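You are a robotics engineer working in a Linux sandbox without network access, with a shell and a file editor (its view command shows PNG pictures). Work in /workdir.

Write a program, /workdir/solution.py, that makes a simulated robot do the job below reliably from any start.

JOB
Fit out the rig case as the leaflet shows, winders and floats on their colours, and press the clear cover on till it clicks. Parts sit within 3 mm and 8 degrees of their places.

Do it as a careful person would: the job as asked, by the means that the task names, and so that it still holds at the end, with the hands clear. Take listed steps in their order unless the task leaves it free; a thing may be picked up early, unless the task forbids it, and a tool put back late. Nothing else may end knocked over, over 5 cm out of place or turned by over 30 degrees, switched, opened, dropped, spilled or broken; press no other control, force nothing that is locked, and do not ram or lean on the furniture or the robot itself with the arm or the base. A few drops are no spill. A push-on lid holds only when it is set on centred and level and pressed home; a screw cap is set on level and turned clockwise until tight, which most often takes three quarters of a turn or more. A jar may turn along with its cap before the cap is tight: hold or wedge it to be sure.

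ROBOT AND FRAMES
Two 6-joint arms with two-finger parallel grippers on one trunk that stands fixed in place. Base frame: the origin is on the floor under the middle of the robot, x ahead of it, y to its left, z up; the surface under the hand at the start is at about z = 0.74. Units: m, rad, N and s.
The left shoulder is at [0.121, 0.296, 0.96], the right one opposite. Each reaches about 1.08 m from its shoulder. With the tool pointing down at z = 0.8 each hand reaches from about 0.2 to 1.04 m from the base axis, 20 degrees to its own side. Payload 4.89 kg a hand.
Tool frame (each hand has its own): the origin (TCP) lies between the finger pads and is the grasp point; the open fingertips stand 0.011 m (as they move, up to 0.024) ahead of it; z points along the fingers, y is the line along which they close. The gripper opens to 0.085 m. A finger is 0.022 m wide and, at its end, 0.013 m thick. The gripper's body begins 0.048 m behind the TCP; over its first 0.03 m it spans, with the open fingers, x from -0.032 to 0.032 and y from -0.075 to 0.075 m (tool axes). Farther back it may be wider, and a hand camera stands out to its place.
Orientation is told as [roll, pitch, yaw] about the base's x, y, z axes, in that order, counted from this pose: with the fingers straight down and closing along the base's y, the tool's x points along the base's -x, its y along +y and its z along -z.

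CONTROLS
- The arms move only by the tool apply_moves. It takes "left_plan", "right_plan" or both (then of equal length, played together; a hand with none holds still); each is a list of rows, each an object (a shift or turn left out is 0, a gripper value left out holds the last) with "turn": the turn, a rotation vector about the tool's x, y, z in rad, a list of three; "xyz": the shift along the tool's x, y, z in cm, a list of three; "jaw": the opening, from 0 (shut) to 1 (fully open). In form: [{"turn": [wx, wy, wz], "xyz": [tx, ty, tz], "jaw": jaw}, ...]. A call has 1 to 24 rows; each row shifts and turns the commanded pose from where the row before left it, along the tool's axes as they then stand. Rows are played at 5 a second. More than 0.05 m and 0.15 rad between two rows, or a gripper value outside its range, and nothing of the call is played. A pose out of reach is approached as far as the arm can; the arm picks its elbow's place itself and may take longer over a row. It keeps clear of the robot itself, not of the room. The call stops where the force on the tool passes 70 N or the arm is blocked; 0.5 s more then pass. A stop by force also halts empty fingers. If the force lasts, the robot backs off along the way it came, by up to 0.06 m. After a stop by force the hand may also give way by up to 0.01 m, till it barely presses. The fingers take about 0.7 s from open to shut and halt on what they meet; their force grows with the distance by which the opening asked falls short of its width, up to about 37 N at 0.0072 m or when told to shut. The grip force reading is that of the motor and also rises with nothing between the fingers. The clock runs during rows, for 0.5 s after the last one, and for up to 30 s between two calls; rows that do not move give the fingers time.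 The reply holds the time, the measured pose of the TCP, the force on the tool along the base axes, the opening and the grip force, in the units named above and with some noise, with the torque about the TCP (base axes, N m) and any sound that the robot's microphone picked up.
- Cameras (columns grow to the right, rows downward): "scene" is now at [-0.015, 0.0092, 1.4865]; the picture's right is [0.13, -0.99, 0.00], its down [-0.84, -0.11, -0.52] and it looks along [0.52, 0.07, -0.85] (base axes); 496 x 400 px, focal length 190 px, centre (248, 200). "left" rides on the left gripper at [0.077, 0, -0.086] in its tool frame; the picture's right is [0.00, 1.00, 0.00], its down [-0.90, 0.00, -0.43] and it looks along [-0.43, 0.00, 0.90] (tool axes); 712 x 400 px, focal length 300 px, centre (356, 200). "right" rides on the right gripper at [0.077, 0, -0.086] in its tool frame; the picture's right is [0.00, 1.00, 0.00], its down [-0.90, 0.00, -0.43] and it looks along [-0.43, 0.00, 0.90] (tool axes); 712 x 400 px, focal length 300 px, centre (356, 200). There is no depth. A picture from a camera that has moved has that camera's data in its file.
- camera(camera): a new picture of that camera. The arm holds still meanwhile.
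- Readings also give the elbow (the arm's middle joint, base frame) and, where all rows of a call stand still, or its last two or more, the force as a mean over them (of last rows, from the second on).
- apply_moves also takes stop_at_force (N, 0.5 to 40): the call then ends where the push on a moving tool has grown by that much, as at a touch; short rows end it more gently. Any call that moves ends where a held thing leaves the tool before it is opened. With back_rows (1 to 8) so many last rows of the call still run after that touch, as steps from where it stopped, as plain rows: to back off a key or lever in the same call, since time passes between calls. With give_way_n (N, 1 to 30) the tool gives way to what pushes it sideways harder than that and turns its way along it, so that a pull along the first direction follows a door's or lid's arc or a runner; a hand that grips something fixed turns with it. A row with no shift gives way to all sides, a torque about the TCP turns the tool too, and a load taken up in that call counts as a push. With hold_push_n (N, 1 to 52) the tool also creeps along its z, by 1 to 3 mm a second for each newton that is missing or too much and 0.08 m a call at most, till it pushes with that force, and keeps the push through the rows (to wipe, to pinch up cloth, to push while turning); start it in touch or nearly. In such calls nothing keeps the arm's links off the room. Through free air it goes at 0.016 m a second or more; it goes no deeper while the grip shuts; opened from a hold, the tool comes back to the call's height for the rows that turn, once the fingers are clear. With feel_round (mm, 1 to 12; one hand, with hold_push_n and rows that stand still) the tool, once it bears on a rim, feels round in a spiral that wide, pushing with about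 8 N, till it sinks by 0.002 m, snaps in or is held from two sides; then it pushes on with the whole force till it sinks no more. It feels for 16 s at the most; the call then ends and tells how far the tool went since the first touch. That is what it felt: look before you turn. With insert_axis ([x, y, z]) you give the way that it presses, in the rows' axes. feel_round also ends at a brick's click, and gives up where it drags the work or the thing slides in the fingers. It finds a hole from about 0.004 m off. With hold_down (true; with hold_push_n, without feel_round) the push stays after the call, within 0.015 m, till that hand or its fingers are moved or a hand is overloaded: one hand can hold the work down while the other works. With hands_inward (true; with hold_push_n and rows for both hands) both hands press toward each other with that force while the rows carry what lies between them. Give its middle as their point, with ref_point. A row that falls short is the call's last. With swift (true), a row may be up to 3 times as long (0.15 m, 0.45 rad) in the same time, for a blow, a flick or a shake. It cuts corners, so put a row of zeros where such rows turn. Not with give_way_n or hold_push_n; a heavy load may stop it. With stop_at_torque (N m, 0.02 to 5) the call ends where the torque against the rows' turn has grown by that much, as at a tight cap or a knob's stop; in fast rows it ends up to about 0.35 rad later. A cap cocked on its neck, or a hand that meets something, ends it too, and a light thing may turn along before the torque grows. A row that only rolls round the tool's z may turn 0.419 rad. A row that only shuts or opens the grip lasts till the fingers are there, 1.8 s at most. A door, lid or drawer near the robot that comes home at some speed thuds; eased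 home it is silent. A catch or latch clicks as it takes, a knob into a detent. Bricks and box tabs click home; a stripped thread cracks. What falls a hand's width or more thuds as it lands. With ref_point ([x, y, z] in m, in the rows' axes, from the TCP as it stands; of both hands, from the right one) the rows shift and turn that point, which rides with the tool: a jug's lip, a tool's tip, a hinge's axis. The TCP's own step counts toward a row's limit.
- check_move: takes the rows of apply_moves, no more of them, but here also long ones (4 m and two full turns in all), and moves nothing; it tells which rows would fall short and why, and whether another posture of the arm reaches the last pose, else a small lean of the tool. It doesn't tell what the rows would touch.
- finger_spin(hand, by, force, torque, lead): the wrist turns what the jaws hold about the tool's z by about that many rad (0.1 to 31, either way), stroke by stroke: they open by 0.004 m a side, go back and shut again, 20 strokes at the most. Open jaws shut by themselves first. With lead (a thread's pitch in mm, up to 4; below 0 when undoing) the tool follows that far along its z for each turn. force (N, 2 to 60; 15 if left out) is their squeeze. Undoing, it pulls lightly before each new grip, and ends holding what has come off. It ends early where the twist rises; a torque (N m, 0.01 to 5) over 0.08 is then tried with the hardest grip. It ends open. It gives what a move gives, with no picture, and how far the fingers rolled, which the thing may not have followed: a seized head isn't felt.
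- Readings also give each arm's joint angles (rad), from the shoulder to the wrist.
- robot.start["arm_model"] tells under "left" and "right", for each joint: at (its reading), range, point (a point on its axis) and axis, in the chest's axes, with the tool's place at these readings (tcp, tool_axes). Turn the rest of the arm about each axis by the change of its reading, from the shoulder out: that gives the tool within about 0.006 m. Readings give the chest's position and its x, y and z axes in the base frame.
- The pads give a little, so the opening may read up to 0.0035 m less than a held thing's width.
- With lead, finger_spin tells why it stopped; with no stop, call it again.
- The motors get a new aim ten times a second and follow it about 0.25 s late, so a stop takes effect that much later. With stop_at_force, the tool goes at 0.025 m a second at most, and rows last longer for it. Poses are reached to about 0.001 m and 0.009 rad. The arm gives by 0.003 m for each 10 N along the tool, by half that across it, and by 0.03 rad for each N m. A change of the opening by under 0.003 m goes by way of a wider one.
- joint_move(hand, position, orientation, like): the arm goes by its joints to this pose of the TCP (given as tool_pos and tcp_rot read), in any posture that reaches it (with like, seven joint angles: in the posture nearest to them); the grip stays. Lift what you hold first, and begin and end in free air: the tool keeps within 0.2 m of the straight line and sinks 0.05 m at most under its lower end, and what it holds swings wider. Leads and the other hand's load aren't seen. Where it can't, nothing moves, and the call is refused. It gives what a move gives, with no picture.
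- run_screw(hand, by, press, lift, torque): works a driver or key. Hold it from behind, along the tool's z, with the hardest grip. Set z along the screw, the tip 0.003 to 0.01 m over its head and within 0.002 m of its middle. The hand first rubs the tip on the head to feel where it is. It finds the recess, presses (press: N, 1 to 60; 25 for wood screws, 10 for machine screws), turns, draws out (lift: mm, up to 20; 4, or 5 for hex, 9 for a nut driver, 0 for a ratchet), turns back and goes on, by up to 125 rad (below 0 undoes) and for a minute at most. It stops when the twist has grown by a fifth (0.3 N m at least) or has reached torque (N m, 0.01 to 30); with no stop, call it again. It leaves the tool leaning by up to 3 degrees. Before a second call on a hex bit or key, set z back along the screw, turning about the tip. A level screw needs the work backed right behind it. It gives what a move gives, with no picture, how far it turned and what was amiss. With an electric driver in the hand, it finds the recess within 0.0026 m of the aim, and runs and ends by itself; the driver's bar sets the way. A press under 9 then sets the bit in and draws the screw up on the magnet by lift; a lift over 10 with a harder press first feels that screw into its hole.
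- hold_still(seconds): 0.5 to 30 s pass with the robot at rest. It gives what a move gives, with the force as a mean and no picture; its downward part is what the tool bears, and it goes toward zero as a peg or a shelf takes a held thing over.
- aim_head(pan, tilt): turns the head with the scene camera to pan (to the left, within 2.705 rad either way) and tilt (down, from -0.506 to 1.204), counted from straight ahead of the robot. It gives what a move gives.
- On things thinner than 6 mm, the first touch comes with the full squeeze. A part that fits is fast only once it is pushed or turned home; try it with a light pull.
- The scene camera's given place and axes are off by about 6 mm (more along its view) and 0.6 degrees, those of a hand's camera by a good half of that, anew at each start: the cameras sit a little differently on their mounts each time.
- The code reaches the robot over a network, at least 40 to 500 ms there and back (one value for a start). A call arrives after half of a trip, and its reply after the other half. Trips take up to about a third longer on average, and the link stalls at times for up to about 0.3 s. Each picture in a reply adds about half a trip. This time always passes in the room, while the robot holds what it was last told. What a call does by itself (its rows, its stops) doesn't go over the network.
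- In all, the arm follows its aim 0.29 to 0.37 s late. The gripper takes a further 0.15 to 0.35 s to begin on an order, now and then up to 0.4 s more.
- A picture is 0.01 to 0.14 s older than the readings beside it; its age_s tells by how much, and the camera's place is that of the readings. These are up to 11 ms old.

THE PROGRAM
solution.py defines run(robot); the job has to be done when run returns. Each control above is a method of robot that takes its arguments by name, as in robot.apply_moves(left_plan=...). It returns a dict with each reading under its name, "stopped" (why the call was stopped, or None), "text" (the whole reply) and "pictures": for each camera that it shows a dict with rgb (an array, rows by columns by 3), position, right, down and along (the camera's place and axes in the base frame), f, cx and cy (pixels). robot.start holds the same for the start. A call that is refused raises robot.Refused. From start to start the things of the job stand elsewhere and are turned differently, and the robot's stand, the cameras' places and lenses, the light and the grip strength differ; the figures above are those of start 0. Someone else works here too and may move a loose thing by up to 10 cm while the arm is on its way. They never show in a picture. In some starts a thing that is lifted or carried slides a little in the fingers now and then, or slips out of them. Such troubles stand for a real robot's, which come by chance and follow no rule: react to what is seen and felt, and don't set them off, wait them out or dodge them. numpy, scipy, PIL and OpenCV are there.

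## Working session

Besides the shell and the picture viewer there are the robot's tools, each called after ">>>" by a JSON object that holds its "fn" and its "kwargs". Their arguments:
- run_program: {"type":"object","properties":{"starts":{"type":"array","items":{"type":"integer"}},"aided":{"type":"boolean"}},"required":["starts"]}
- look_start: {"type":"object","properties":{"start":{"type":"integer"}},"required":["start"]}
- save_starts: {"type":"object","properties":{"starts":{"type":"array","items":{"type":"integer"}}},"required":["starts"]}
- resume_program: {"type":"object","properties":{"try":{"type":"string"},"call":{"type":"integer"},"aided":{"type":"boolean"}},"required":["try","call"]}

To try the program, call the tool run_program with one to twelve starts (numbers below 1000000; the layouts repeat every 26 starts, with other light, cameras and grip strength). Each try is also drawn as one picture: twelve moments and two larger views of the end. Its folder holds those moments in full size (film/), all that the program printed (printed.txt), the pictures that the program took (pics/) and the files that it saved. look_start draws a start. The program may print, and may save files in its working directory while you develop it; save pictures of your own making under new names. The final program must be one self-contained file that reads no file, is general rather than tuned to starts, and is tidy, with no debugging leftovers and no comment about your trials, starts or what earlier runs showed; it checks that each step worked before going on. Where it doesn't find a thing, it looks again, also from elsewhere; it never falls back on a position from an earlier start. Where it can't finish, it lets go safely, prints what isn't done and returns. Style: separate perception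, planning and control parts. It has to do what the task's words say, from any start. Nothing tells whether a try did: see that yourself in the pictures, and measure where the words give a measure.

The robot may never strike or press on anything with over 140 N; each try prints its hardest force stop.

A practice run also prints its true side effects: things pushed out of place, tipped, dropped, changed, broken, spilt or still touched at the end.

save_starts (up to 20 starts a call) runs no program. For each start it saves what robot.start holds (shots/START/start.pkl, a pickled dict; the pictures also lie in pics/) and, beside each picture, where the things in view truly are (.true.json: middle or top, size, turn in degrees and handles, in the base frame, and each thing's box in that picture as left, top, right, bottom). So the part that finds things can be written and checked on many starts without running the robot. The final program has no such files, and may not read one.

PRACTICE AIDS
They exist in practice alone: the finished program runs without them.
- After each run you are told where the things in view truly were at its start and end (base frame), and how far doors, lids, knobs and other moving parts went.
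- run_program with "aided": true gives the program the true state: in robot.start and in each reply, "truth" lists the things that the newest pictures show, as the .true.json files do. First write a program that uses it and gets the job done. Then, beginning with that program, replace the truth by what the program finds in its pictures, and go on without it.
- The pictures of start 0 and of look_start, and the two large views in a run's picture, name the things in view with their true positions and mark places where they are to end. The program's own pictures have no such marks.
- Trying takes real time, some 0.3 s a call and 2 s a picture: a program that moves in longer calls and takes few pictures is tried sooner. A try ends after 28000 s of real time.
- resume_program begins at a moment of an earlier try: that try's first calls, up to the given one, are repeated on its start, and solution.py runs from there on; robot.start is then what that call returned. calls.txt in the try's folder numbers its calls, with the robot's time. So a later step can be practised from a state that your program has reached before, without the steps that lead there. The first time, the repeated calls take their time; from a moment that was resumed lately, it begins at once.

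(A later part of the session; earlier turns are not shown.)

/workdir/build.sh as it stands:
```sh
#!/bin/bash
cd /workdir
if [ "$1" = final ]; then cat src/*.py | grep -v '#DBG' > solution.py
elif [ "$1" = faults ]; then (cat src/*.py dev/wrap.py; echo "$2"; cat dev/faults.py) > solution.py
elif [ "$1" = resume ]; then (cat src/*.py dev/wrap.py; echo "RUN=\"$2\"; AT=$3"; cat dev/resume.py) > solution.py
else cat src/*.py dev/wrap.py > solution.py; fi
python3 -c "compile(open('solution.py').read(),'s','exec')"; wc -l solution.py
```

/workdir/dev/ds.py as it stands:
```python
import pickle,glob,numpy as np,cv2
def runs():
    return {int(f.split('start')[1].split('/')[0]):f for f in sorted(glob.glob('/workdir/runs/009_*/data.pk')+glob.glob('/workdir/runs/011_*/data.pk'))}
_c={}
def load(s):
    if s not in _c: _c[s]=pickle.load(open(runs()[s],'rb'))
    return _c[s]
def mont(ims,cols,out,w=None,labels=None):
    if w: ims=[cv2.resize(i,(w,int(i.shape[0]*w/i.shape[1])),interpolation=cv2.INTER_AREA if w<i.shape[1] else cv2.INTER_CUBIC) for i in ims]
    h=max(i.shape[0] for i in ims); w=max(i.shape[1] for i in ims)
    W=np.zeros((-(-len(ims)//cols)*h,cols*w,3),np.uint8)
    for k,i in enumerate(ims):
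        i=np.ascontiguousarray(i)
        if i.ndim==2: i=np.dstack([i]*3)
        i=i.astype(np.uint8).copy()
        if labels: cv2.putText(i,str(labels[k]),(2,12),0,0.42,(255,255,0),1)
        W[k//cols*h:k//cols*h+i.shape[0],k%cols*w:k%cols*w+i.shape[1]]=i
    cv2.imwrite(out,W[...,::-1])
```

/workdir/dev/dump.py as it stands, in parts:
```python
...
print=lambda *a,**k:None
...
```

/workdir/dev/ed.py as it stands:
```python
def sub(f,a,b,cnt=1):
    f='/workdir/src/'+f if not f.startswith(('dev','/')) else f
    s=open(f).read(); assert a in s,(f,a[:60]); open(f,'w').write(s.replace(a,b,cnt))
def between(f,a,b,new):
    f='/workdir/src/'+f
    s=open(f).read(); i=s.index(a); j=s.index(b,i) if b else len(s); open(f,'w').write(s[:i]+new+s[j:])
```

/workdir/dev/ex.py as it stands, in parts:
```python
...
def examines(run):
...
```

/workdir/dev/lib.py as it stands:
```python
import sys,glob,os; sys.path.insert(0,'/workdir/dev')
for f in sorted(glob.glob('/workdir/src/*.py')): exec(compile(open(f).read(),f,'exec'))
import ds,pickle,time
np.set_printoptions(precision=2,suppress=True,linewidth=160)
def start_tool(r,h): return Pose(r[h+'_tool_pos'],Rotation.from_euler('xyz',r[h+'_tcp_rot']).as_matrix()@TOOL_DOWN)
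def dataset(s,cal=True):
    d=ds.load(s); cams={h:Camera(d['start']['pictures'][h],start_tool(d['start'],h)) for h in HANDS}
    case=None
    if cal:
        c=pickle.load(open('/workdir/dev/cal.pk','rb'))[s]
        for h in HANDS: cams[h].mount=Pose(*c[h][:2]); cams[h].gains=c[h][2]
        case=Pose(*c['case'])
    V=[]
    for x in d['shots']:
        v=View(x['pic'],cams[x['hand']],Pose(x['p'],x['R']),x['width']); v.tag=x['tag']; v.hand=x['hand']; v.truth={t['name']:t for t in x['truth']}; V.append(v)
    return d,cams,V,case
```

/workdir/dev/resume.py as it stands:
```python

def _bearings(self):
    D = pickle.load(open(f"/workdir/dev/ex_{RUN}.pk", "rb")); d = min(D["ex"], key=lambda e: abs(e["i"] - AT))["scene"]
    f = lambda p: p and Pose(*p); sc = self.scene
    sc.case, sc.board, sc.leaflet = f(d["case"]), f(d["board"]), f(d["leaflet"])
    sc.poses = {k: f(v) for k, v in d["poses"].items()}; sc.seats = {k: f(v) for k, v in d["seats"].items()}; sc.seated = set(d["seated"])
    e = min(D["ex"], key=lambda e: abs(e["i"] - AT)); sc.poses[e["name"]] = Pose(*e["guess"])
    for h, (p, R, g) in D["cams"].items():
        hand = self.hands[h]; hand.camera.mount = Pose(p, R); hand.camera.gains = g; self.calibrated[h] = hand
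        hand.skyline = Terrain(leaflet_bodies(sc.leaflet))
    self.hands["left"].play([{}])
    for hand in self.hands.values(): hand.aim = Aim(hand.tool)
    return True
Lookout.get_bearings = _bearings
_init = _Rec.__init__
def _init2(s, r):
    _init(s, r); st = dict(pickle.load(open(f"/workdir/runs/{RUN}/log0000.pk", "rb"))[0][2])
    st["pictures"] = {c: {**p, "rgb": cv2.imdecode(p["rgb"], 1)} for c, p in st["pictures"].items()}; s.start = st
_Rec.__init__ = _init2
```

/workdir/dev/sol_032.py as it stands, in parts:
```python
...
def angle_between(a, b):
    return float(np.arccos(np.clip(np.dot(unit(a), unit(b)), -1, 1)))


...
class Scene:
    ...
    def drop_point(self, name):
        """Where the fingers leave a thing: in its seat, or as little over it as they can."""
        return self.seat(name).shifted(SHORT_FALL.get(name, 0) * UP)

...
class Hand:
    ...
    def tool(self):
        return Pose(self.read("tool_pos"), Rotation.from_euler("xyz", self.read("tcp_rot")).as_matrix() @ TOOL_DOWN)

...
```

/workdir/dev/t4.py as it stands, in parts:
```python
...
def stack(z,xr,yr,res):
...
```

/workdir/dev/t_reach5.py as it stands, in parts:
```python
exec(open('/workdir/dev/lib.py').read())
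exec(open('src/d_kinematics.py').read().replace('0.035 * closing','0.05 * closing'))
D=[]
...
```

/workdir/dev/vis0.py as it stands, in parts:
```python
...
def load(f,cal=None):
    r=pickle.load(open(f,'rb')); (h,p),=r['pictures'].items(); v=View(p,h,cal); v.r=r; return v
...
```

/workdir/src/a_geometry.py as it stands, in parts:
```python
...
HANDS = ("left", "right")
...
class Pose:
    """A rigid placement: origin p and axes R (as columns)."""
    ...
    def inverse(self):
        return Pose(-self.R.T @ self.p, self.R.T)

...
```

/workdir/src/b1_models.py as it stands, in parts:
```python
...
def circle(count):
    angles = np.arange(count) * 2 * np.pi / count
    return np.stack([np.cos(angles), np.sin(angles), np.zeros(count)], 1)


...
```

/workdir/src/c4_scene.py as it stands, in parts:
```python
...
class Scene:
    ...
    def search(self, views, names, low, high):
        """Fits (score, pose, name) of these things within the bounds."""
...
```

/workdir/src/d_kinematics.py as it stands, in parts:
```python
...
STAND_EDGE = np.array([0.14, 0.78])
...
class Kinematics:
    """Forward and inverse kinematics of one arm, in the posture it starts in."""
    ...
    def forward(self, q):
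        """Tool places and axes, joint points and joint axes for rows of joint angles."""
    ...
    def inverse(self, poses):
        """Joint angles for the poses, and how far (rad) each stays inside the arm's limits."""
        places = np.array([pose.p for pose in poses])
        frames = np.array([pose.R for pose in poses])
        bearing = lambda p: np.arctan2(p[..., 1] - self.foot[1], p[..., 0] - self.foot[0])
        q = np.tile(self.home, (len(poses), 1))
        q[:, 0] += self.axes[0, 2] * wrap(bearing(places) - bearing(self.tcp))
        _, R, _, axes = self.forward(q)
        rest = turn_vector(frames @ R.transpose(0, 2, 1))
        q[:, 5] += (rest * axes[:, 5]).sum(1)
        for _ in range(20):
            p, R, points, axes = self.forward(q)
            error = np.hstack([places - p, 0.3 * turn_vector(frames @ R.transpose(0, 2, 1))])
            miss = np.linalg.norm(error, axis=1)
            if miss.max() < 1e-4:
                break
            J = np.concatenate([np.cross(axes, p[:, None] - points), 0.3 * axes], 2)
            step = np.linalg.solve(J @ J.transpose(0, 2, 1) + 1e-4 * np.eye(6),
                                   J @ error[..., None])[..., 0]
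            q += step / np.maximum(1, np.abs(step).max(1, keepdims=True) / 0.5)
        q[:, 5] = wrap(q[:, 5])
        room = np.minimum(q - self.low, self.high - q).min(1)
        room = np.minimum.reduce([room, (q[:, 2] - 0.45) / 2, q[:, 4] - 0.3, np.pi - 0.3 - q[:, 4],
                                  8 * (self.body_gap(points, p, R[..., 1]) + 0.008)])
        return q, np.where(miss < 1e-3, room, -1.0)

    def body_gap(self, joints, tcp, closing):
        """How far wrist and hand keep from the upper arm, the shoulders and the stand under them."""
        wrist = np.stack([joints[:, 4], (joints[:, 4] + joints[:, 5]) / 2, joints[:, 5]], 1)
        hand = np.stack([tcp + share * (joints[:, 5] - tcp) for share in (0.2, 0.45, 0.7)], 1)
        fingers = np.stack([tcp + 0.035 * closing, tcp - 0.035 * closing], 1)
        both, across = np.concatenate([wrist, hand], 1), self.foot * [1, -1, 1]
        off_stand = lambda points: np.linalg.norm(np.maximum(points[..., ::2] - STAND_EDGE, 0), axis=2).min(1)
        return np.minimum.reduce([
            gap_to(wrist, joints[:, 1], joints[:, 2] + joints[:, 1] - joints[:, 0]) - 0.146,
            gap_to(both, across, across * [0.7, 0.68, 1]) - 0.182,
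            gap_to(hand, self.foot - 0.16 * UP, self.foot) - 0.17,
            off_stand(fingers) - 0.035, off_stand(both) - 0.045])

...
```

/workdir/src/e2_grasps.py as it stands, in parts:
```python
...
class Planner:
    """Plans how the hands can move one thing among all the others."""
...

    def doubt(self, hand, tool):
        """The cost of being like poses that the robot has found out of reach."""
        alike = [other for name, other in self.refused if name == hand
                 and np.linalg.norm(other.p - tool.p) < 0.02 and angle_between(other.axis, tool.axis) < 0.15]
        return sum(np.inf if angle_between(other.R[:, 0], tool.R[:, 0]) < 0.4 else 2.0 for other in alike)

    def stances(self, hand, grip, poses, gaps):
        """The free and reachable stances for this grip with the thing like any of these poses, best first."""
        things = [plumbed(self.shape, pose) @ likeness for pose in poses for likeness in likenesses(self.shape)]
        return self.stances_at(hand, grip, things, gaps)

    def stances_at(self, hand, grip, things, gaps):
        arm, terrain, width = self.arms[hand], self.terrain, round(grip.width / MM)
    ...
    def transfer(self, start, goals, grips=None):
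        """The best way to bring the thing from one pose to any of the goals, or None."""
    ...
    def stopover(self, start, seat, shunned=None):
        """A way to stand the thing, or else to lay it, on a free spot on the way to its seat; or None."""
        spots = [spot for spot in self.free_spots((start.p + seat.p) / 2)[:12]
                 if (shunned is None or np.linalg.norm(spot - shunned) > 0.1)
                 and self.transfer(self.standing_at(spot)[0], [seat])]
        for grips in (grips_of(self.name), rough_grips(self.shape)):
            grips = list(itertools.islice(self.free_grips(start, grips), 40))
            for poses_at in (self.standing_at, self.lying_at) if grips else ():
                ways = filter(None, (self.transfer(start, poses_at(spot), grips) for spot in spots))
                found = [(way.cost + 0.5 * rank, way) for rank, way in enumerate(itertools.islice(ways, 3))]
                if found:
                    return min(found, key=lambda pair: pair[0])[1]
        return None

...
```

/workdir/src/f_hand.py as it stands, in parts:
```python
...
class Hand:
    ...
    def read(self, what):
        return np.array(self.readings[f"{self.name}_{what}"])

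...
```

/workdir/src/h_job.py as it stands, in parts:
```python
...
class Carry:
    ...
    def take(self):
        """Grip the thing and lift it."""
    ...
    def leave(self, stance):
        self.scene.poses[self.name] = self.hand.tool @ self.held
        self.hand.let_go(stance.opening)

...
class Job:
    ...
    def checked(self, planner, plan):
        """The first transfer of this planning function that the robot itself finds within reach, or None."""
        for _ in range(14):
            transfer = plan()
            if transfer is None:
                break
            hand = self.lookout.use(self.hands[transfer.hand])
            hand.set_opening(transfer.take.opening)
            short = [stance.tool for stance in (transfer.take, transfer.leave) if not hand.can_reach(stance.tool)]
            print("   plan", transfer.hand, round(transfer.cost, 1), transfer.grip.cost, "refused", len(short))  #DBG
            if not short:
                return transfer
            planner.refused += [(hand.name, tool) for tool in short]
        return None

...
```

```bash
cd /workdir; cat > dev/t_ref2.py <<'E'
exec(open('/workdir/dev/lib.py').read())
import re,collections
out,(am,cp,ca)=pickle.load(open('/workdir/dev/checks.pk','rb')); chest=Pose(cp,np.array(ca).T)
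arms={h:Kinematics(am[h],chest) for h in HANDS}
c=collections.Counter(); rows=[]
for o in out:
    t=o['text']
    if 'every row' in t: c['ok']+=1; rows.append((o['run'],o['i'],o['h'],o['P'][-1],0,0.0,'ok')); continue
    m=re.search(r'\(row (\d+): ([^;]*);\s*short by ([\d.]+) m and ([\d.]+)',t)
    if not m: c[t[:60]]+=1; continue
    n=int(m.group(1)); last=n==len(o['P']); c[(m.group(2),last)]+=1
    rows.append((o['run'],o['i'],o['h'],o['P'][n-1],1 if last else 2,float(m.group(3)),m.group(2)))
print(c)
print(collections.Counter(r[0] for r in rows if r[4]).most_common(14))
res=[]
for h in HANDS:
    R=[r for r in rows if r[2]==h]; q,room=arms[h].inverse([Pose(*r[3]) for r in R])
    res+=[r+(a,b) for r,a,b in zip(R,q,room)]
pickle.dump((res,am,cp,ca),open('/workdir/dev/checks2.pk','wb'))
ok=np.array([r[8] for r in res if r[4]==0]); bad=np.array([r[8] for r in res if r[4]==1 and 'body' in r[6]])
edges=[-2,0,0.04,0.1,0.15,0.2,0.3,0.4,0.6,3]
print(edges,np.histogram(ok,edges)[0],np.histogram(bad,edges)[0])
seen=set()
for r in res:
    if r[4]==1 and r[8]>0.15:
        key=(r[2],*np.round(r[3][0]*25).astype(int))
        if key in seen: continue
        seen.add(key); print(r[0][-8:],r[1],r[2],r[3][0].round(3),'axis',r[3][1][:,2],'x',r[3][1][:,0],r[5],r[6][-12:],'room',round(r[8],2),r[7])
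E
python3 dev/t_ref2.py | cut -c1-260 | head -70
```

```text
Counter({'ok': 14515, ("the arm would meet the robot's body", True): 489, ('the arm would meet the other arm', False): 445, ("the arm would meet the robot's body", False): 194, ('the arm would meet the other arm', True): 43})
[('032_start326', 155), ('026_start17', 123), ('027_start214', 120), ('024_start178', 94), ('021_start118', 64), ('021_start120', 59), ('031_start312', 49), ('024_start173', 48), ('029_start249', 41), ('023_start171', 39), ('032_start327', 38), ('022_start135'
[-2, 0, 0.04, 0.1, 0.15, 0.2, 0.3, 0.4, 0.6, 3] [   0    6   67  350  594 1999 1818 5462 4219] [  0  30 145  30  57 134  75  18   0]
start109 152 left [0.25 0.06 0.78] axis [ 0.71  0.   -0.71] x [-0.71  0.   -0.71] 0.026 robot's body room 0.31 [1.15 0.62 2.52 3.53 2.27 1.01]
start109 406 left [0.25 0.1  0.78] axis [ 0.56  0.56 -0.61] x [-0.43 -0.43 -0.79] 0.041 robot's body room 0.36 [1.15 0.51 2.25 2.33 2.4  2.13]
start120 290 left [ 0.24 -0.22  0.78] axis [ 0.37 -0.7  -0.61] x [-0.29  0.54 -0.79] 0.029 robot's body room 0.26 [1.1  0.87 2.08 3.86 1.58 0.01]
start129 183 left [ 0.37 -0.03  0.77] axis [ 0.79  0.   -0.62] x [-0.62 -0.   -0.79] 0.006 robot's body room 0.34 [1.03 0.82 2.18 3.58 2.31 0.8 ]
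start135 433 left [ 0.24 -0.06  0.76] axis [ 0.36 -0.61 -0.71] x [-0.35  0.61 -0.71] 0.033 robot's body room 0.34 [ 0.89  0.81  2.49  4.08  1.46 -0.11]
start135 438 left [0.23 0.01 0.77] axis [ 0.61 -0.35 -0.71] x [-0.61  0.36 -0.71] 0.031 robot's body room 0.23 [1.08 0.77 2.55 4.03 1.95 0.41]
start139 261 left [ 0.35 -0.13  0.77] axis [ 0.63 -0.37 -0.68] x [-0.37  0.63 -0.68] 0.004 robot's body room 0.41 [ 0.99  0.82  2.13  3.71  1.9  -0.04]
start142 249 left [0.28 0.13 0.76] axis [ 0.59  0.36 -0.72] x [-0.62 -0.36 -0.69] 0.035 robot's body room 0.36 [1.01 0.54 2.5  3.06 2.34 1.53]
start157 607 left [0.43 0.1  0.79] axis [ 0.76 -0.21 -0.62] x [-0.6   0.16 -0.79] 0.009 robot's body room 0.36 [0.55 0.84 2.51 4.23 1.79 0.18]
start178 635 left [ 0.25 -0.25  0.79] axis [-0.19  0.04 -0.98] x [-0.98 -0.09  0.19] 0.072 he other arm room 0.46 [1.05 0.76 1.44 2.07 1.43 1.12]
_start17 89 left [0.2  0.3  0.91] axis [-0.  0. -1.] x [ 0.92 -0.38 -0.  ] 0.003 robot's body room 0.17 [-0.12 -1.02  2.66  1.65  1.57  2.63]
_start17 154 left [0.23 0.37 0.94] axis [ 0.  0. -1.] x [-1.  0. -0.] 0.003 robot's body room 0.15 [-0.55 -1.06  2.6   1.54  1.57 -0.55]
6_start4 147 left [0.4  0.04 0.77] axis [ 0.76 -0.2  -0.61] x [-0.59  0.16 -0.79] 0.024 robot's body room 0.28 [0.75 0.87 2.41 4.12 1.95 0.31]
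start214 915 left [ 0.24 -0.04  0.79] axis [ 0.5  -0.5  -0.71] x [-0.5   0.5  -0.71] 0.014 robot's body room 0.35 [1.01 0.73 2.51 4.01 1.73 0.16]
start248 365 left [ 0.24 -0.11  0.77] axis [ 0.79 -0.   -0.62] x [-0.62  0.   -0.79] 0.047 robot's body room 0.16 [1.34 0.77 2.06 3.12 2.44 1.2 ]
start249 390 left [ 0.3  -0.05  0.77] axis [ 0.76 -0.21 -0.62] x [-0.6   0.16 -0.79] 0.017 robot's body room 0.27 [1.11 0.84 2.26 3.81 2.2  0.61]
start249 427 left [ 0.27 -0.04  0.76] axis [ 0.34 -0.62 -0.71] x [-0.35  0.61 -0.71] 0.004 robot's body room 0.36 [ 0.78  0.81  2.5   4.08  1.37 -0.2 ]
start314 480 left [ 0.23 -0.29  0.79] axis [-0.05 -0.19 -0.98] x [ 0.24  0.95 -0.2 ] 0.044 he other arm room 0.15 [ 1.11  0.74  1.56  2.45  1.44 -0.7 ]
start326 377 left [ 0.24 -0.1   0.77] axis [ 0.55 -0.56 -0.62] x [-0.44  0.44 -0.79] 0.045 robot's body room 0.22 [1.08 0.87 2.34 4.09 1.8  0.19]
start359 407 left [ 0.29 -0.11  0.78] axis [ 0.58  0.22 -0.79] x [-0.74 -0.28 -0.62] 0.051 he other arm room 0.34 [1.19 0.67 1.9  2.58 2.24 1.55]
start120 264 right [0.26 0.06 0.77] axis [ 0.31 -0.53 -0.79] x [-0.39  0.68 -0.62] 0.065 he other arm room 0.34 [1.15 0.64 1.78 1.99 2.1  2.31]
start120 281 right [ 0.23 -0.22  0.78] axis [ 0.54 -0.58 -0.62] x [-0.42  0.45 -0.79] 0.033 robot's body room 0.27 [1.04 0.39 2.6  2.62 2.42 2.03]
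start120 324 right [0.24 0.05 0.77] axis [ 0.71 -0.   -0.71] x [-0.71  0.   -0.71] 0.029 robot's body room 0.24 [1.26 0.66 2.25 3.2  2.31 1.15]
start120 358 right [ 0.25 -0.01  0.78] axis [ 0.56  0.01 -0.83] x [-0.83 -0.03 -0.56] 0.007 robot's body room 0.4 [1.11 0.51 2.41 3.23 2.09 1.  ]
start120 514 right [ 0.23 -0.22  0.78] axis [ 0.54 -0.58 -0.61] x [-0.42  0.45 -0.79] 0.035 robot's body room 0.26 [1.04 0.39 2.6  2.63 2.43 2.03]
start171 418 right [ 0.26 -0.03  0.77] axis [ 0.68 -0.39 -0.62] x [-0.53  0.31 -0.79] 0.049 robot's body room 0.29 [1.21 0.61 2.21 2.61 2.46 1.84]
start214 901 right [ 0.23 -0.05  0.79] axis [ 0.71 -0.   -0.71] x [-0.71  0.   -0.71] 0.016 robot's body room 0.28 [1.19 0.58 2.51 3.44 2.29 1.06]
start327 398 right [ 0.25 -0.02  0.77] axis [ 0.39 -0.68 -0.61] x [-0.31  0.53 -0.79] 0.082 he other arm room 0.36 [1.17 0.65 1.9  1.89 2.25 2.46]
```

```bash
cd /workdir; cat > dev/t_ref3.py <<'E'
exec(open('/workdir/dev/lib.py').read())
res,am,cp,ca=pickle.load(open('/workdir/dev/checks2.pk','rb')); chest=Pose(cp,np.array(ca).T)
arms={h:Kinematics(am[h],chest) for h in HANDS}
print(arms['left'].points.round(3), arms['left'].tcp)
X=[];seen=set()
for r in res:
    if r[4]==2 or (r[4]==1 and 'body' not in r[6]) or r[8]<=0: continue
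    key=(r[2],r[4],*np.round(r[3][0]*200).astype(int),*np.round(r[3][1].ravel()*10).astype(int))
    if key in seen: continue
    seen.add(key)
    p,R,J,A=arms[r[2]].forward(r[7][None]); s=np.array([1,1 if r[2]=='left' else -1,1])
    X.append(dict(bad=r[4],short=r[5],J=J[0]*s,p=p[0]*s,R=R[0]*s[:,None],room=r[8],q=r[7],h=r[2]))
pickle.dump(X,open('/workdir/dev/checks3.pk','wb')); print(len(X),sum(x['bad'] for x in X))
ims=[]
for j in (3,4,5):
    im=np.full((600,500,3),255,np.uint8)
    for x in sorted(X,key=lambda x:x['bad']):
        if x['J'][j][2]>1.12: continue
        u=(int((x['J'][j][0]+0.05)*1000),int((0.4-x['J'][j][1])*900)); cv2.circle(im,u,2,(0,0,255) if x['bad'] else (0,160,0),-1)
    for y in (0.296,-0.296): cv2.circle(im,(171,int((0.4-y)*900)),6,(255,0,0),2)
    cv2.line(im,(50,0),(50,600),(0,0,0)); ims.append(im)
cv2.imwrite('/workdir/v/a.png',np.hstack(ims))
E
python3 dev/t_ref3.py
```

```text
[[0.06 0.42 0.96]
 [0.03 0.28 0.96]
 [0.1  0.4  1.38]
 [0.46 0.33 1.23]
 [0.43 0.21 1.23]
 [0.53 0.18 1.13]] [0.53 0.19 0.99]
7841 133
```

View /workdir/v/a.png

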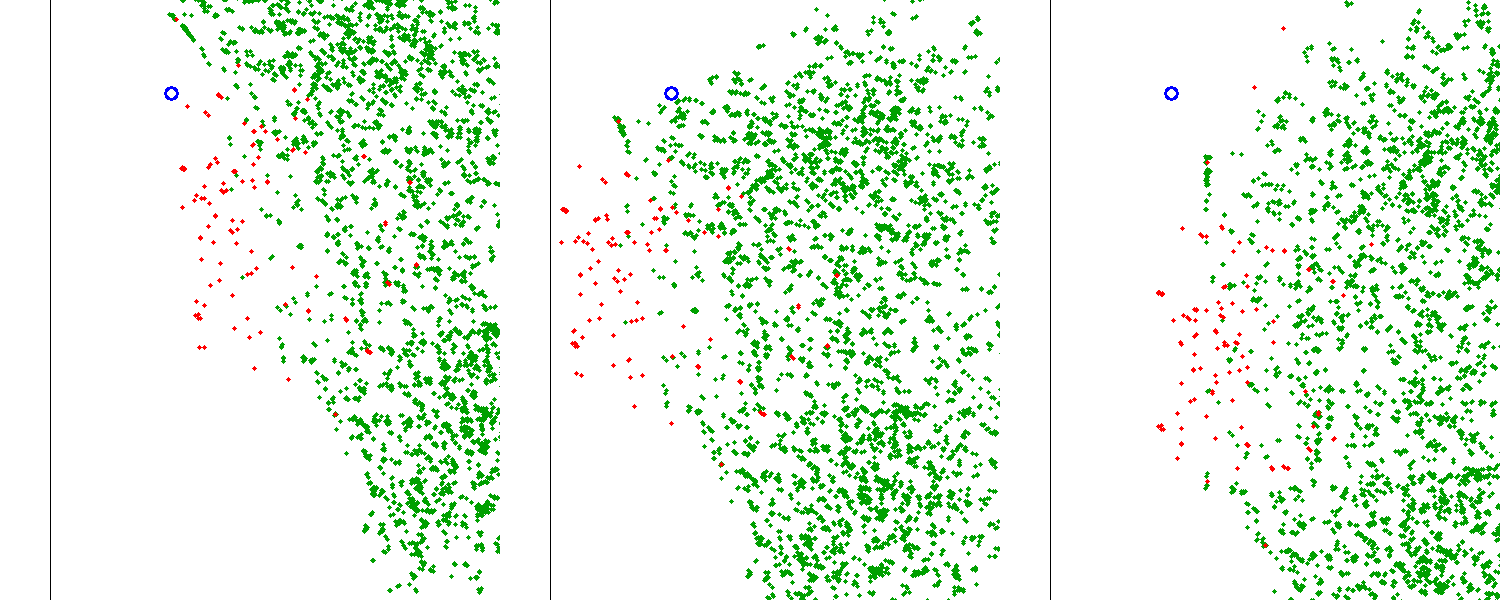

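```bash
cd /workdir; cat > dev/t_ref4.py <<'E'
exec(open('/workdir/dev/lib.py').read())
from scipy.optimize import minimize
X=[x for x in pickle.load(open('/workdir/dev/checks3.pk','rb')) if x['room']>0.04]
J=np.array([x['J'] for x in X]); p=np.array([x['p'] for x in X]); R=np.array([x['R'] for x in X]); bad=np.array([x['bad'] for x in X])>0
short=np.array([x['short'] for x in X])
F={'j3':J[:,3],'j34':(J[:,3]+J[:,4])/2,'j4':J[:,4],'j45':(J[:,4]+J[:,5])/2,'j5':J[:,5],'h':(J[:,5]+p)/2,'cam':p+R@np.array([0.085,0,-0.1]),'j23':(J[:,2]+J[:,3])/2,'j2':J[:,2],'j4x':J[:,4]+0.5*(J[:,4]-J[:,5]),'j4y':J[:,4]+0.5*(J[:,4]-J[:,3])}
left=bad.copy(); print(len(X),bad.sum())
for rnd in range(3):
    best=[]
    for n,P in F.items():
        near=(P[:,0]<0.45)&(~bad|left); Q=P[near]; b=left[near]
        for c0 in ([0,0,1.0],[0,0,0.8],[0.06,0.3,0.96],[0.05,0.2,0.85],[0.05,-0.2,0.9]):
            def loss(v):
                d=(np.linalg.norm(Q-v[:3],axis=1)-v[3])/0.005; s=1/(1+np.exp(np.clip(d,-30,30)))
                return -(s*b).sum()+1.0*(s*~b).sum()+20*max(0,v[3]-0.3)*50
            r0=np.percentile(np.linalg.norm(Q[b]-c0,axis=1),40)
            o=minimize(loss,np.r_[c0,min(r0,0.3)],method='Nelder-Mead',options=dict(maxiter=400)); best.append((o.fun,n,o.x))
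    best.sort(key=lambda t:t[0]); 
    for f,n,v in best[:5]:
        ins=np.linalg.norm(F[n]-v[:3],axis=1)<v[3]; print(rnd,n,np.round(v*1000),'bad',(ins&left).sum(),'ok',(ins&~bad).sum())
    f,n,v=best[0]; left&=~(np.linalg.norm(F[n]-v[:3],axis=1)<v[3])
for x,l in zip(X,left):
    if l: print(x['h'],x['p'],x['R'][:,2],x['R'][:,0],x['short'],round(x['room'],2),x['J'][4])
E
python3 dev/t_ref4.py | cut -c1-170 | head -60
```

```text
7829 124
0 j5 [-79.  63. 795. 300.] bad 77 ok 10
0 j5 [-81.  60. 801. 300.] bad 77 ok 10
0 j5 [-76.  67. 787. 300.] bad 77 ok 10
0 j45 [-136.   81.  877.  300.] bad 73 ok 9
0 j45 [-118.   28.  791.  300.] bad 67 ok 4
1 h [  47. -122.  649.  262.] bad 23 ok 3
1 j5 [ 206. -105.  863.   59.] bad 18 ok 3
1 j4x [ 59. 121. 571. 300.] bad 6 ok 0
1 j4 [116.  70. 634. 237.] bad 6 ok 0
1 j4y [ 68.  29. 568. 300.] bad 6 ok 0
2 j4x [120. 191. 806.  56.] bad 4 ok 0
2 j4x [122. 188. 795.  67.] bad 4 ok 0
2 j5 [  45.  415. 1258.  300.] bad 5 ok 2
2 h [ 110.  387. 1096.  188.] bad 5 ok 2
2 j4y [ 83.  37. 638. 229.] bad 4 ok 0
left [0.19 0.09 0.76] [-0.28 -0.19 -0.94] [-0.78 -0.53  0.34] 0.052 0.06 [0.18 0.19 1.  ]
left [0.19 0.09 0.76] [-0.28 -0.19 -0.94] [ 0.78  0.52 -0.34] 0.052 0.07 [0.18 0.19 1.  ]
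left [0.19 0.09 0.76] [-0.28 -0.19 -0.94] [-0.78 -0.52  0.34] 0.051 0.06 [0.18 0.19 1.01]
left [ 0.37 -0.03  0.77] [ 0.79  0.   -0.62] [-0.62 -0.   -0.79] 0.006 0.34 [0.13 0.04 0.86]
left [ 0.35 -0.13  0.77] [ 0.63 -0.37 -0.68] [-0.37  0.63 -0.68] 0.004 0.41 [0.16 0.02 0.87]
left [0.2  0.3  0.91] [-0.  0. -1.] [ 0.92 -0.38 -0.  ] 0.003 0.17 [0.11 0.29 1.15]
left [0.2  0.3  0.91] [-0.  0. -1.] [ 0.92  0.38 -0.  ] 0.004 0.17 [0.11 0.29 1.15]
left [0.23 0.37 0.94] [ 0.  0. -1.] [-1.  0. -0.] 0.003 0.15 [0.15 0.32 1.18]
left [0.23 0.37 0.94] [ 0.  0. -1.] [ 1. -0.  0.] 0.007 0.15 [0.15 0.32 1.18]
left [0.19 0.14 0.76] [-0.62  0.35 -0.71] [-0.62  0.34  0.71] 0.046 0.08 [0.29 0.09 1.  ]
left [0.19 0.14 0.76] [-0.48  0.27 -0.84] [-0.73  0.41  0.55] 0.049 0.06 [0.24 0.12 1.02]
left [0.19 0.14 0.77] [-0.23  0.13 -0.97] [-0.84  0.47  0.26] 0.05 0.05 [0.17 0.17 1.02]
left [0.19 0.14 0.77] [-0.23  0.13 -0.97] [ 0.84 -0.47 -0.26] 0.052 0.05 [0.17 0.17 1.02]
left [0.2  0.14 0.76] [-0.62  0.35 -0.71] [-0.62  0.34  0.71] 0.044 0.09 [0.29 0.09 1.  ]
left [0.19 0.14 0.76] [-0.48  0.27 -0.84] [-0.73  0.41  0.55] 0.049 0.07 [0.24 0.12 1.02]
left [ 0.27 -0.05  0.76] [ 0.34 -0.62 -0.71] [-0.35  0.61 -0.71] 0.004 0.36 [0.14 0.15 0.87]
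left [0.25 0.06 0.77] [ 0.26 -0.48 -0.84] [-0.4   0.74 -0.54] 0.073 0.09 [0.12 0.22 0.93]
right [ 0.22 -0.21  0.78] [ 0. -0. -1.] [-0.43  0.9  -0.  ] 0.003 0.14 [ 0.17 -0.12  1.02]
right [0.16 0.22 0.86] [-0.  0. -1.] [-0.71  0.71  0.  ] 0.004 0.11 [0.07 0.27 1.1 ]
right [0.24 0.43 0.93] [-0. -0. -1.] [ 0.92  0.38 -0.  ] 0.009 0.12 [0.18 0.35 1.17]
```

```bash
cd /workdir; cat > dev/t_ref5.py <<'E'
exec(open('/workdir/dev/lib.py').read())
X=[x for x in pickle.load(open('/workdir/dev/checks3.pk','rb')) if x['room']>0.04]
J=np.array([x['J'] for x in X]); p=np.array([x['p'] for x in X]); R=np.array([x['R'] for x in X]); bad=np.array([x['bad'] for x in X])>0
F={'j4':J[:,4],'j5':J[:,5],'h':(J[:,5]+p)/2,'cam':p+R@np.array([0.085,0,-0.1])}
ims=[]
for n,P in F.items():
    im=np.full((600,400,3),255,np.uint8)
    for k in np.argsort(bad): cv2.circle(im,(int(P[k,0]*1000),int((1.15-P[k,2])*1400)),2,(0,0,255) if bad[k] else (0,160,0),-1)
    cv2.rectangle(im,(0,int(0.35*1400)),(168,600),(0,0,0)); cv2.putText(im,n,(5,20),0,0.6,(0,0,0)); ims.append(im)
cv2.imwrite('/workdir/v/a.png',np.hstack(ims))
E
python3 dev/t_ref5.py
```

```text
(no output)
```

View /workdir/v/a.png

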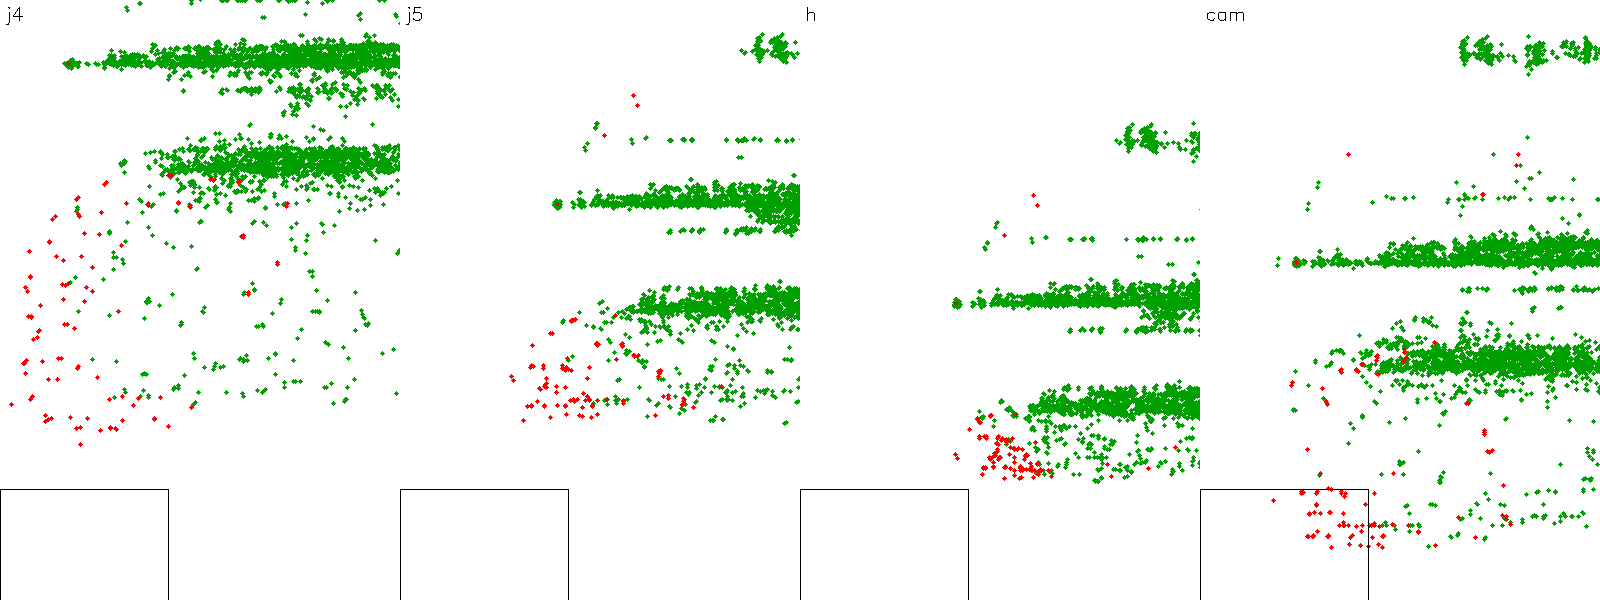

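```bash
cd /workdir; cat > dev/t_ref6.py <<'E'
exec(open('/workdir/dev/lib.py').read())
X=[x for x in pickle.load(open('/workdir/dev/checks3.pk','rb')) if x['room']>0.04]
J=np.array([x['J'] for x in X]); p=np.array([x['p'] for x in X]); R=np.array([x['R'] for x in X]); bad=np.array([x['bad'] for x in X])>0
off=lambda P: np.linalg.norm(np.maximum(P[:,::2]-STAND_EDGE,0),axis=1)
cam=p+R@np.array([0.085,0,-0.1])
G={'cam':off(cam),'j4':off(J[:,4]),'j5':off(J[:,5]),'j3':off(J[:,3]),'tcp':off(p),'trunk4':np.hypot(J[:,4,0],J[:,4,1]),'trunk4b':np.hypot(J[:,4,0]+0.1,J[:,4,1]),'trunk3':np.hypot(J[:,3,0],J[:,3,1])}
left=np.ones(len(X),bool)
for rnd in range(4):
    best=[]
    for n,g in G.items():
        for r in np.arange(0.01,0.3,0.002):
            ins=(g<r)&left; best.append(((ins&bad).sum()-1.5*(ins&~bad).sum(),n,r,(ins&bad).sum(),(ins&~bad).sum()))
    best.sort(reverse=True); s=set()
    for b in best:
        if b[1] not in s and len(s)<3: s.add(b[1]); print(rnd,b[1],round(b[2],3),b[3:])
    left&=G[best[0][1]]>=best[0][2]
print((left&bad).sum())
for k in np.flatnonzero(left&bad): x=X[k]; print(x['h'],x['p'],x['R'][:,2],x['short'],round(x['room'],2),x['J'][4])
E
python3 dev/t_ref6.py | sed 's/np.int64//g' | cut -c1-170 | head -50
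```

```text
0 cam 0.044 ((66), (3))
0 j5 0.112 ((68), (5))
0 trunk4b 0.212 ((48), (2))
1 tcp 0.06 ((34), (8))
1 j4 0.084 ((5), (0))
1 trunk4b 0.212 ((3), (0))
2 j4 0.084 ((5), (0))
2 trunk4b 0.212 ((2), (0))
2 j5 0.096 ((2), (0))
3 trunk4b 0.212 ((1), (0))
3 j5 0.096 ((1), (0))
3 trunk4 0.116 ((0), (0))
18
left [0.21 0.17 0.79] [ 0.27  0.14 -0.95] 0.014 0.14 [0.08 0.21 1.01]
left [0.21 0.17 0.78] [ 0.4  0.2 -0.9] 0.025 0.07 [0.05 0.2  0.99]
left [ 0.35 -0.13  0.77] [ 0.63 -0.37 -0.68] 0.004 0.41 [0.16 0.02 0.87]
left [0.43 0.1  0.79] [ 0.76 -0.21 -0.62] 0.009 0.36 [0.19 0.18 0.86]
left [0.2  0.3  0.91] [-0.  0. -1.] 0.003 0.17 [0.11 0.29 1.15]
left [0.2  0.3  0.91] [-0.  0. -1.] 0.004 0.17 [0.11 0.29 1.15]
left [0.23 0.37 0.94] [ 0.  0. -1.] 0.003 0.15 [0.15 0.32 1.18]
left [0.23 0.37 0.94] [ 0.  0. -1.] 0.007 0.15 [0.15 0.32 1.18]
left [0.21 0.17 0.79] [ 0.26  0.14 -0.96] 0.013 0.15 [0.08 0.2  1.01]
left [0.21 0.17 0.78] [ 0.39  0.2  -0.9 ] 0.024 0.07 [0.06 0.2  1.  ]
left [0.21 0.17 0.78] [ 0.52  0.15 -0.84] 0.027 0.07 [0.03 0.21 0.97]
left [ 0.27 -0.05  0.76] [ 0.34 -0.62 -0.71] 0.004 0.36 [0.14 0.15 0.87]
left [0.25 0.06 0.77] [ 0.26 -0.48 -0.84] 0.073 0.09 [0.12 0.22 0.93]
left [0.21 0.17 0.79] [ 0.27  0.13 -0.95] 0.013 0.14 [0.08 0.21 1.01]
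left [ 0.25 -0.03  0.76] [ 0.33 -0.63 -0.71] 0.004 0.31 [0.12 0.17 0.87]
right [ 0.22 -0.21  0.78] [ 0. -0. -1.] 0.003 0.14 [ 0.17 -0.12  1.02]
right [0.16 0.22 0.86] [-0.  0. -1.] 0.004 0.11 [0.07 0.27 1.1 ]
right [0.24 0.43 0.93] [-0. -0. -1.] 0.009 0.12 [0.18 0.35 1.17]
```

```bash
cd /workdir; python3 - <<'E'
exec(open('dev/ed.py').read())
sub('d_kinematics.py','8 * (self.body_gap(points, p, R[..., 1]) + 0.008)','8 * (self.body_gap(points, p, R) + 0.008)')
sub('d_kinematics.py','''    def body_gap(self, joints, tcp, closing):
        """How far wrist and hand keep from the upper arm, the shoulders and the stand under them."""''','''    def body_gap(self, joints, tcp, axes):
        """How far wrist, hand and camera keep from the upper arm, the shoulders and the stand under them."""''')
sub('d_kinematics.py','''        fingers = np.stack([tcp + 0.035 * closing, tcp - 0.035 * closing], 1)
''','''        fingers = np.stack([tcp + side * axes[..., 1] for side in (0.035, -0.035)], 1)
        camera = (tcp + axes @ [0.085, 0, -0.1])[:, None]
''')
sub('d_kinematics.py','''            off_stand(fingers) - 0.035, off_stand(both) - 0.045])''','''            off_stand(fingers) - 0.035, off_stand(both) - 0.045,
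            off_stand(camera) - 0.047, off_stand(wrist[:, :1]) - 0.089])''')
between('e2_grasps.py','    def doubt(self, hand, tool):','    def stances(self','''    def doubt(self, hand, tool):
        """The cost of being like poses that haven't served: the more alike, the higher."""
        cost = 0.0
        for other in (other for name, other in self.refused if name == hand):
            apart, lean = np.linalg.norm(other.p - tool.p), angle_between(other.axis, tool.axis)
            if apart < 0.02 and lean < 0.15:
                cost += np.inf if angle_between(other.R[:, 0], tool.R[:, 0]) < 0.4 else 2.0
            elif apart < 0.05 and lean < 0.5:
                cost += 0.5
        return cost

''')
sub('e2_grasps.py','''                found = [(way.cost + 0.5 * rank, way) for rank, way in enumerate(itertools.islice(ways, 3))]''','''                ways = itertools.islice(ways, 3 + len(self.refused) // 2)
                found = [(way.cost + 0.5 * rank, way) for rank, way in enumerate(ways)]''')
sub('h_job.py','for _ in range(14):','for _ in range(20):')
E
timeout 550 python3 dev/dump.py 032_start326 /workdir/dev/sol_032.py 376
cat > dev/t_p326.py <<'E'
exec(open('/workdir/dev/ex.py').read())
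for e in examines(sys.argv[1]):
    if e['name']!=sys.argv[2]: continue
    sc=e['sc']; nm=e['name']; sc.poses[nm]=e['pose']
    for order in (HANDS,HANDS[::-1]):
        t0=time.time(); pl=Planner({h:e['arms'][h] for h in order},sc,nm); t=pl.transfer(e['pose'],[sc.drop_point(nm)]) or pl.stopover(e['pose'],sc.drop_point(nm))
        print(e['i'],t and (t.hand,round(t.cost,1),t.take.tool.axis,t.leave.thing.p,t.leave.thing.axis,t.leave.tool.axis,t.leave.tool.R[:,0]),round(time.time()-t0))
E
python3 dev/t_p326.py 032_start326 "medium sinker"
```

```text
032_start326 16 376 of 777
323 ('left', np.float64(4.9), array([ 0.1 , -0.12, -0.99]), array([ 0.25, -0.25,  0.77]), array([0., 0., 1.]), array([-0.19,  0.06, -0.98]), array([-0.93,  0.31,  0.2 ])) 0
323 ('right', np.float64(5.7), array([-0.05,  0.03, -1.  ]), array([ 0.25, -0.25,  0.77]), array([0., 0., 1.]), array([-0.38, -0.08, -0.92]), array([-0.9 , -0.18,  0.39])) 1
352 ('left', np.float64(8.7), array([-0., -0., -1.]), array([ 0.27, -0.11,  0.76]), array([ 0.5 , -0.87,  0.  ]), array([ 0., -0., -1.]), array([-0.5 ,  0.87, -0.  ])) 20
352 ('right', np.float64(8.8), array([-0., -0., -1.]), array([ 0.27, -0.11,  0.76]), array([-0.5 , -0.87,  0.  ]), array([-0., -0., -1.]), array([-0.5 , -0.87,  0.  ])) 27
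374 ('left', np.float64(12.9), array([-0.29,  0.54, -0.79]), array([ 0.26, -0.11,  0.77]), array([0., 0., 1.]), array([-0.56, -0.56, -0.62]), array([ 0.44,  0.44, -0.79])) 5
374 ('right', np.float64(13.8), array([-0.29,  0.54, -0.79]), array([ 0.26, -0.11,  0.77]), array([0., 0., 1.]), array([ 0.2 , -0.76, -0.62]), array([-0.16,  0.59, -0.79])) 13
```

```bash
cd /workdir; ./build.sh; cp solution.py dev/sol_033.py
```

```text
2554 solution.py
```

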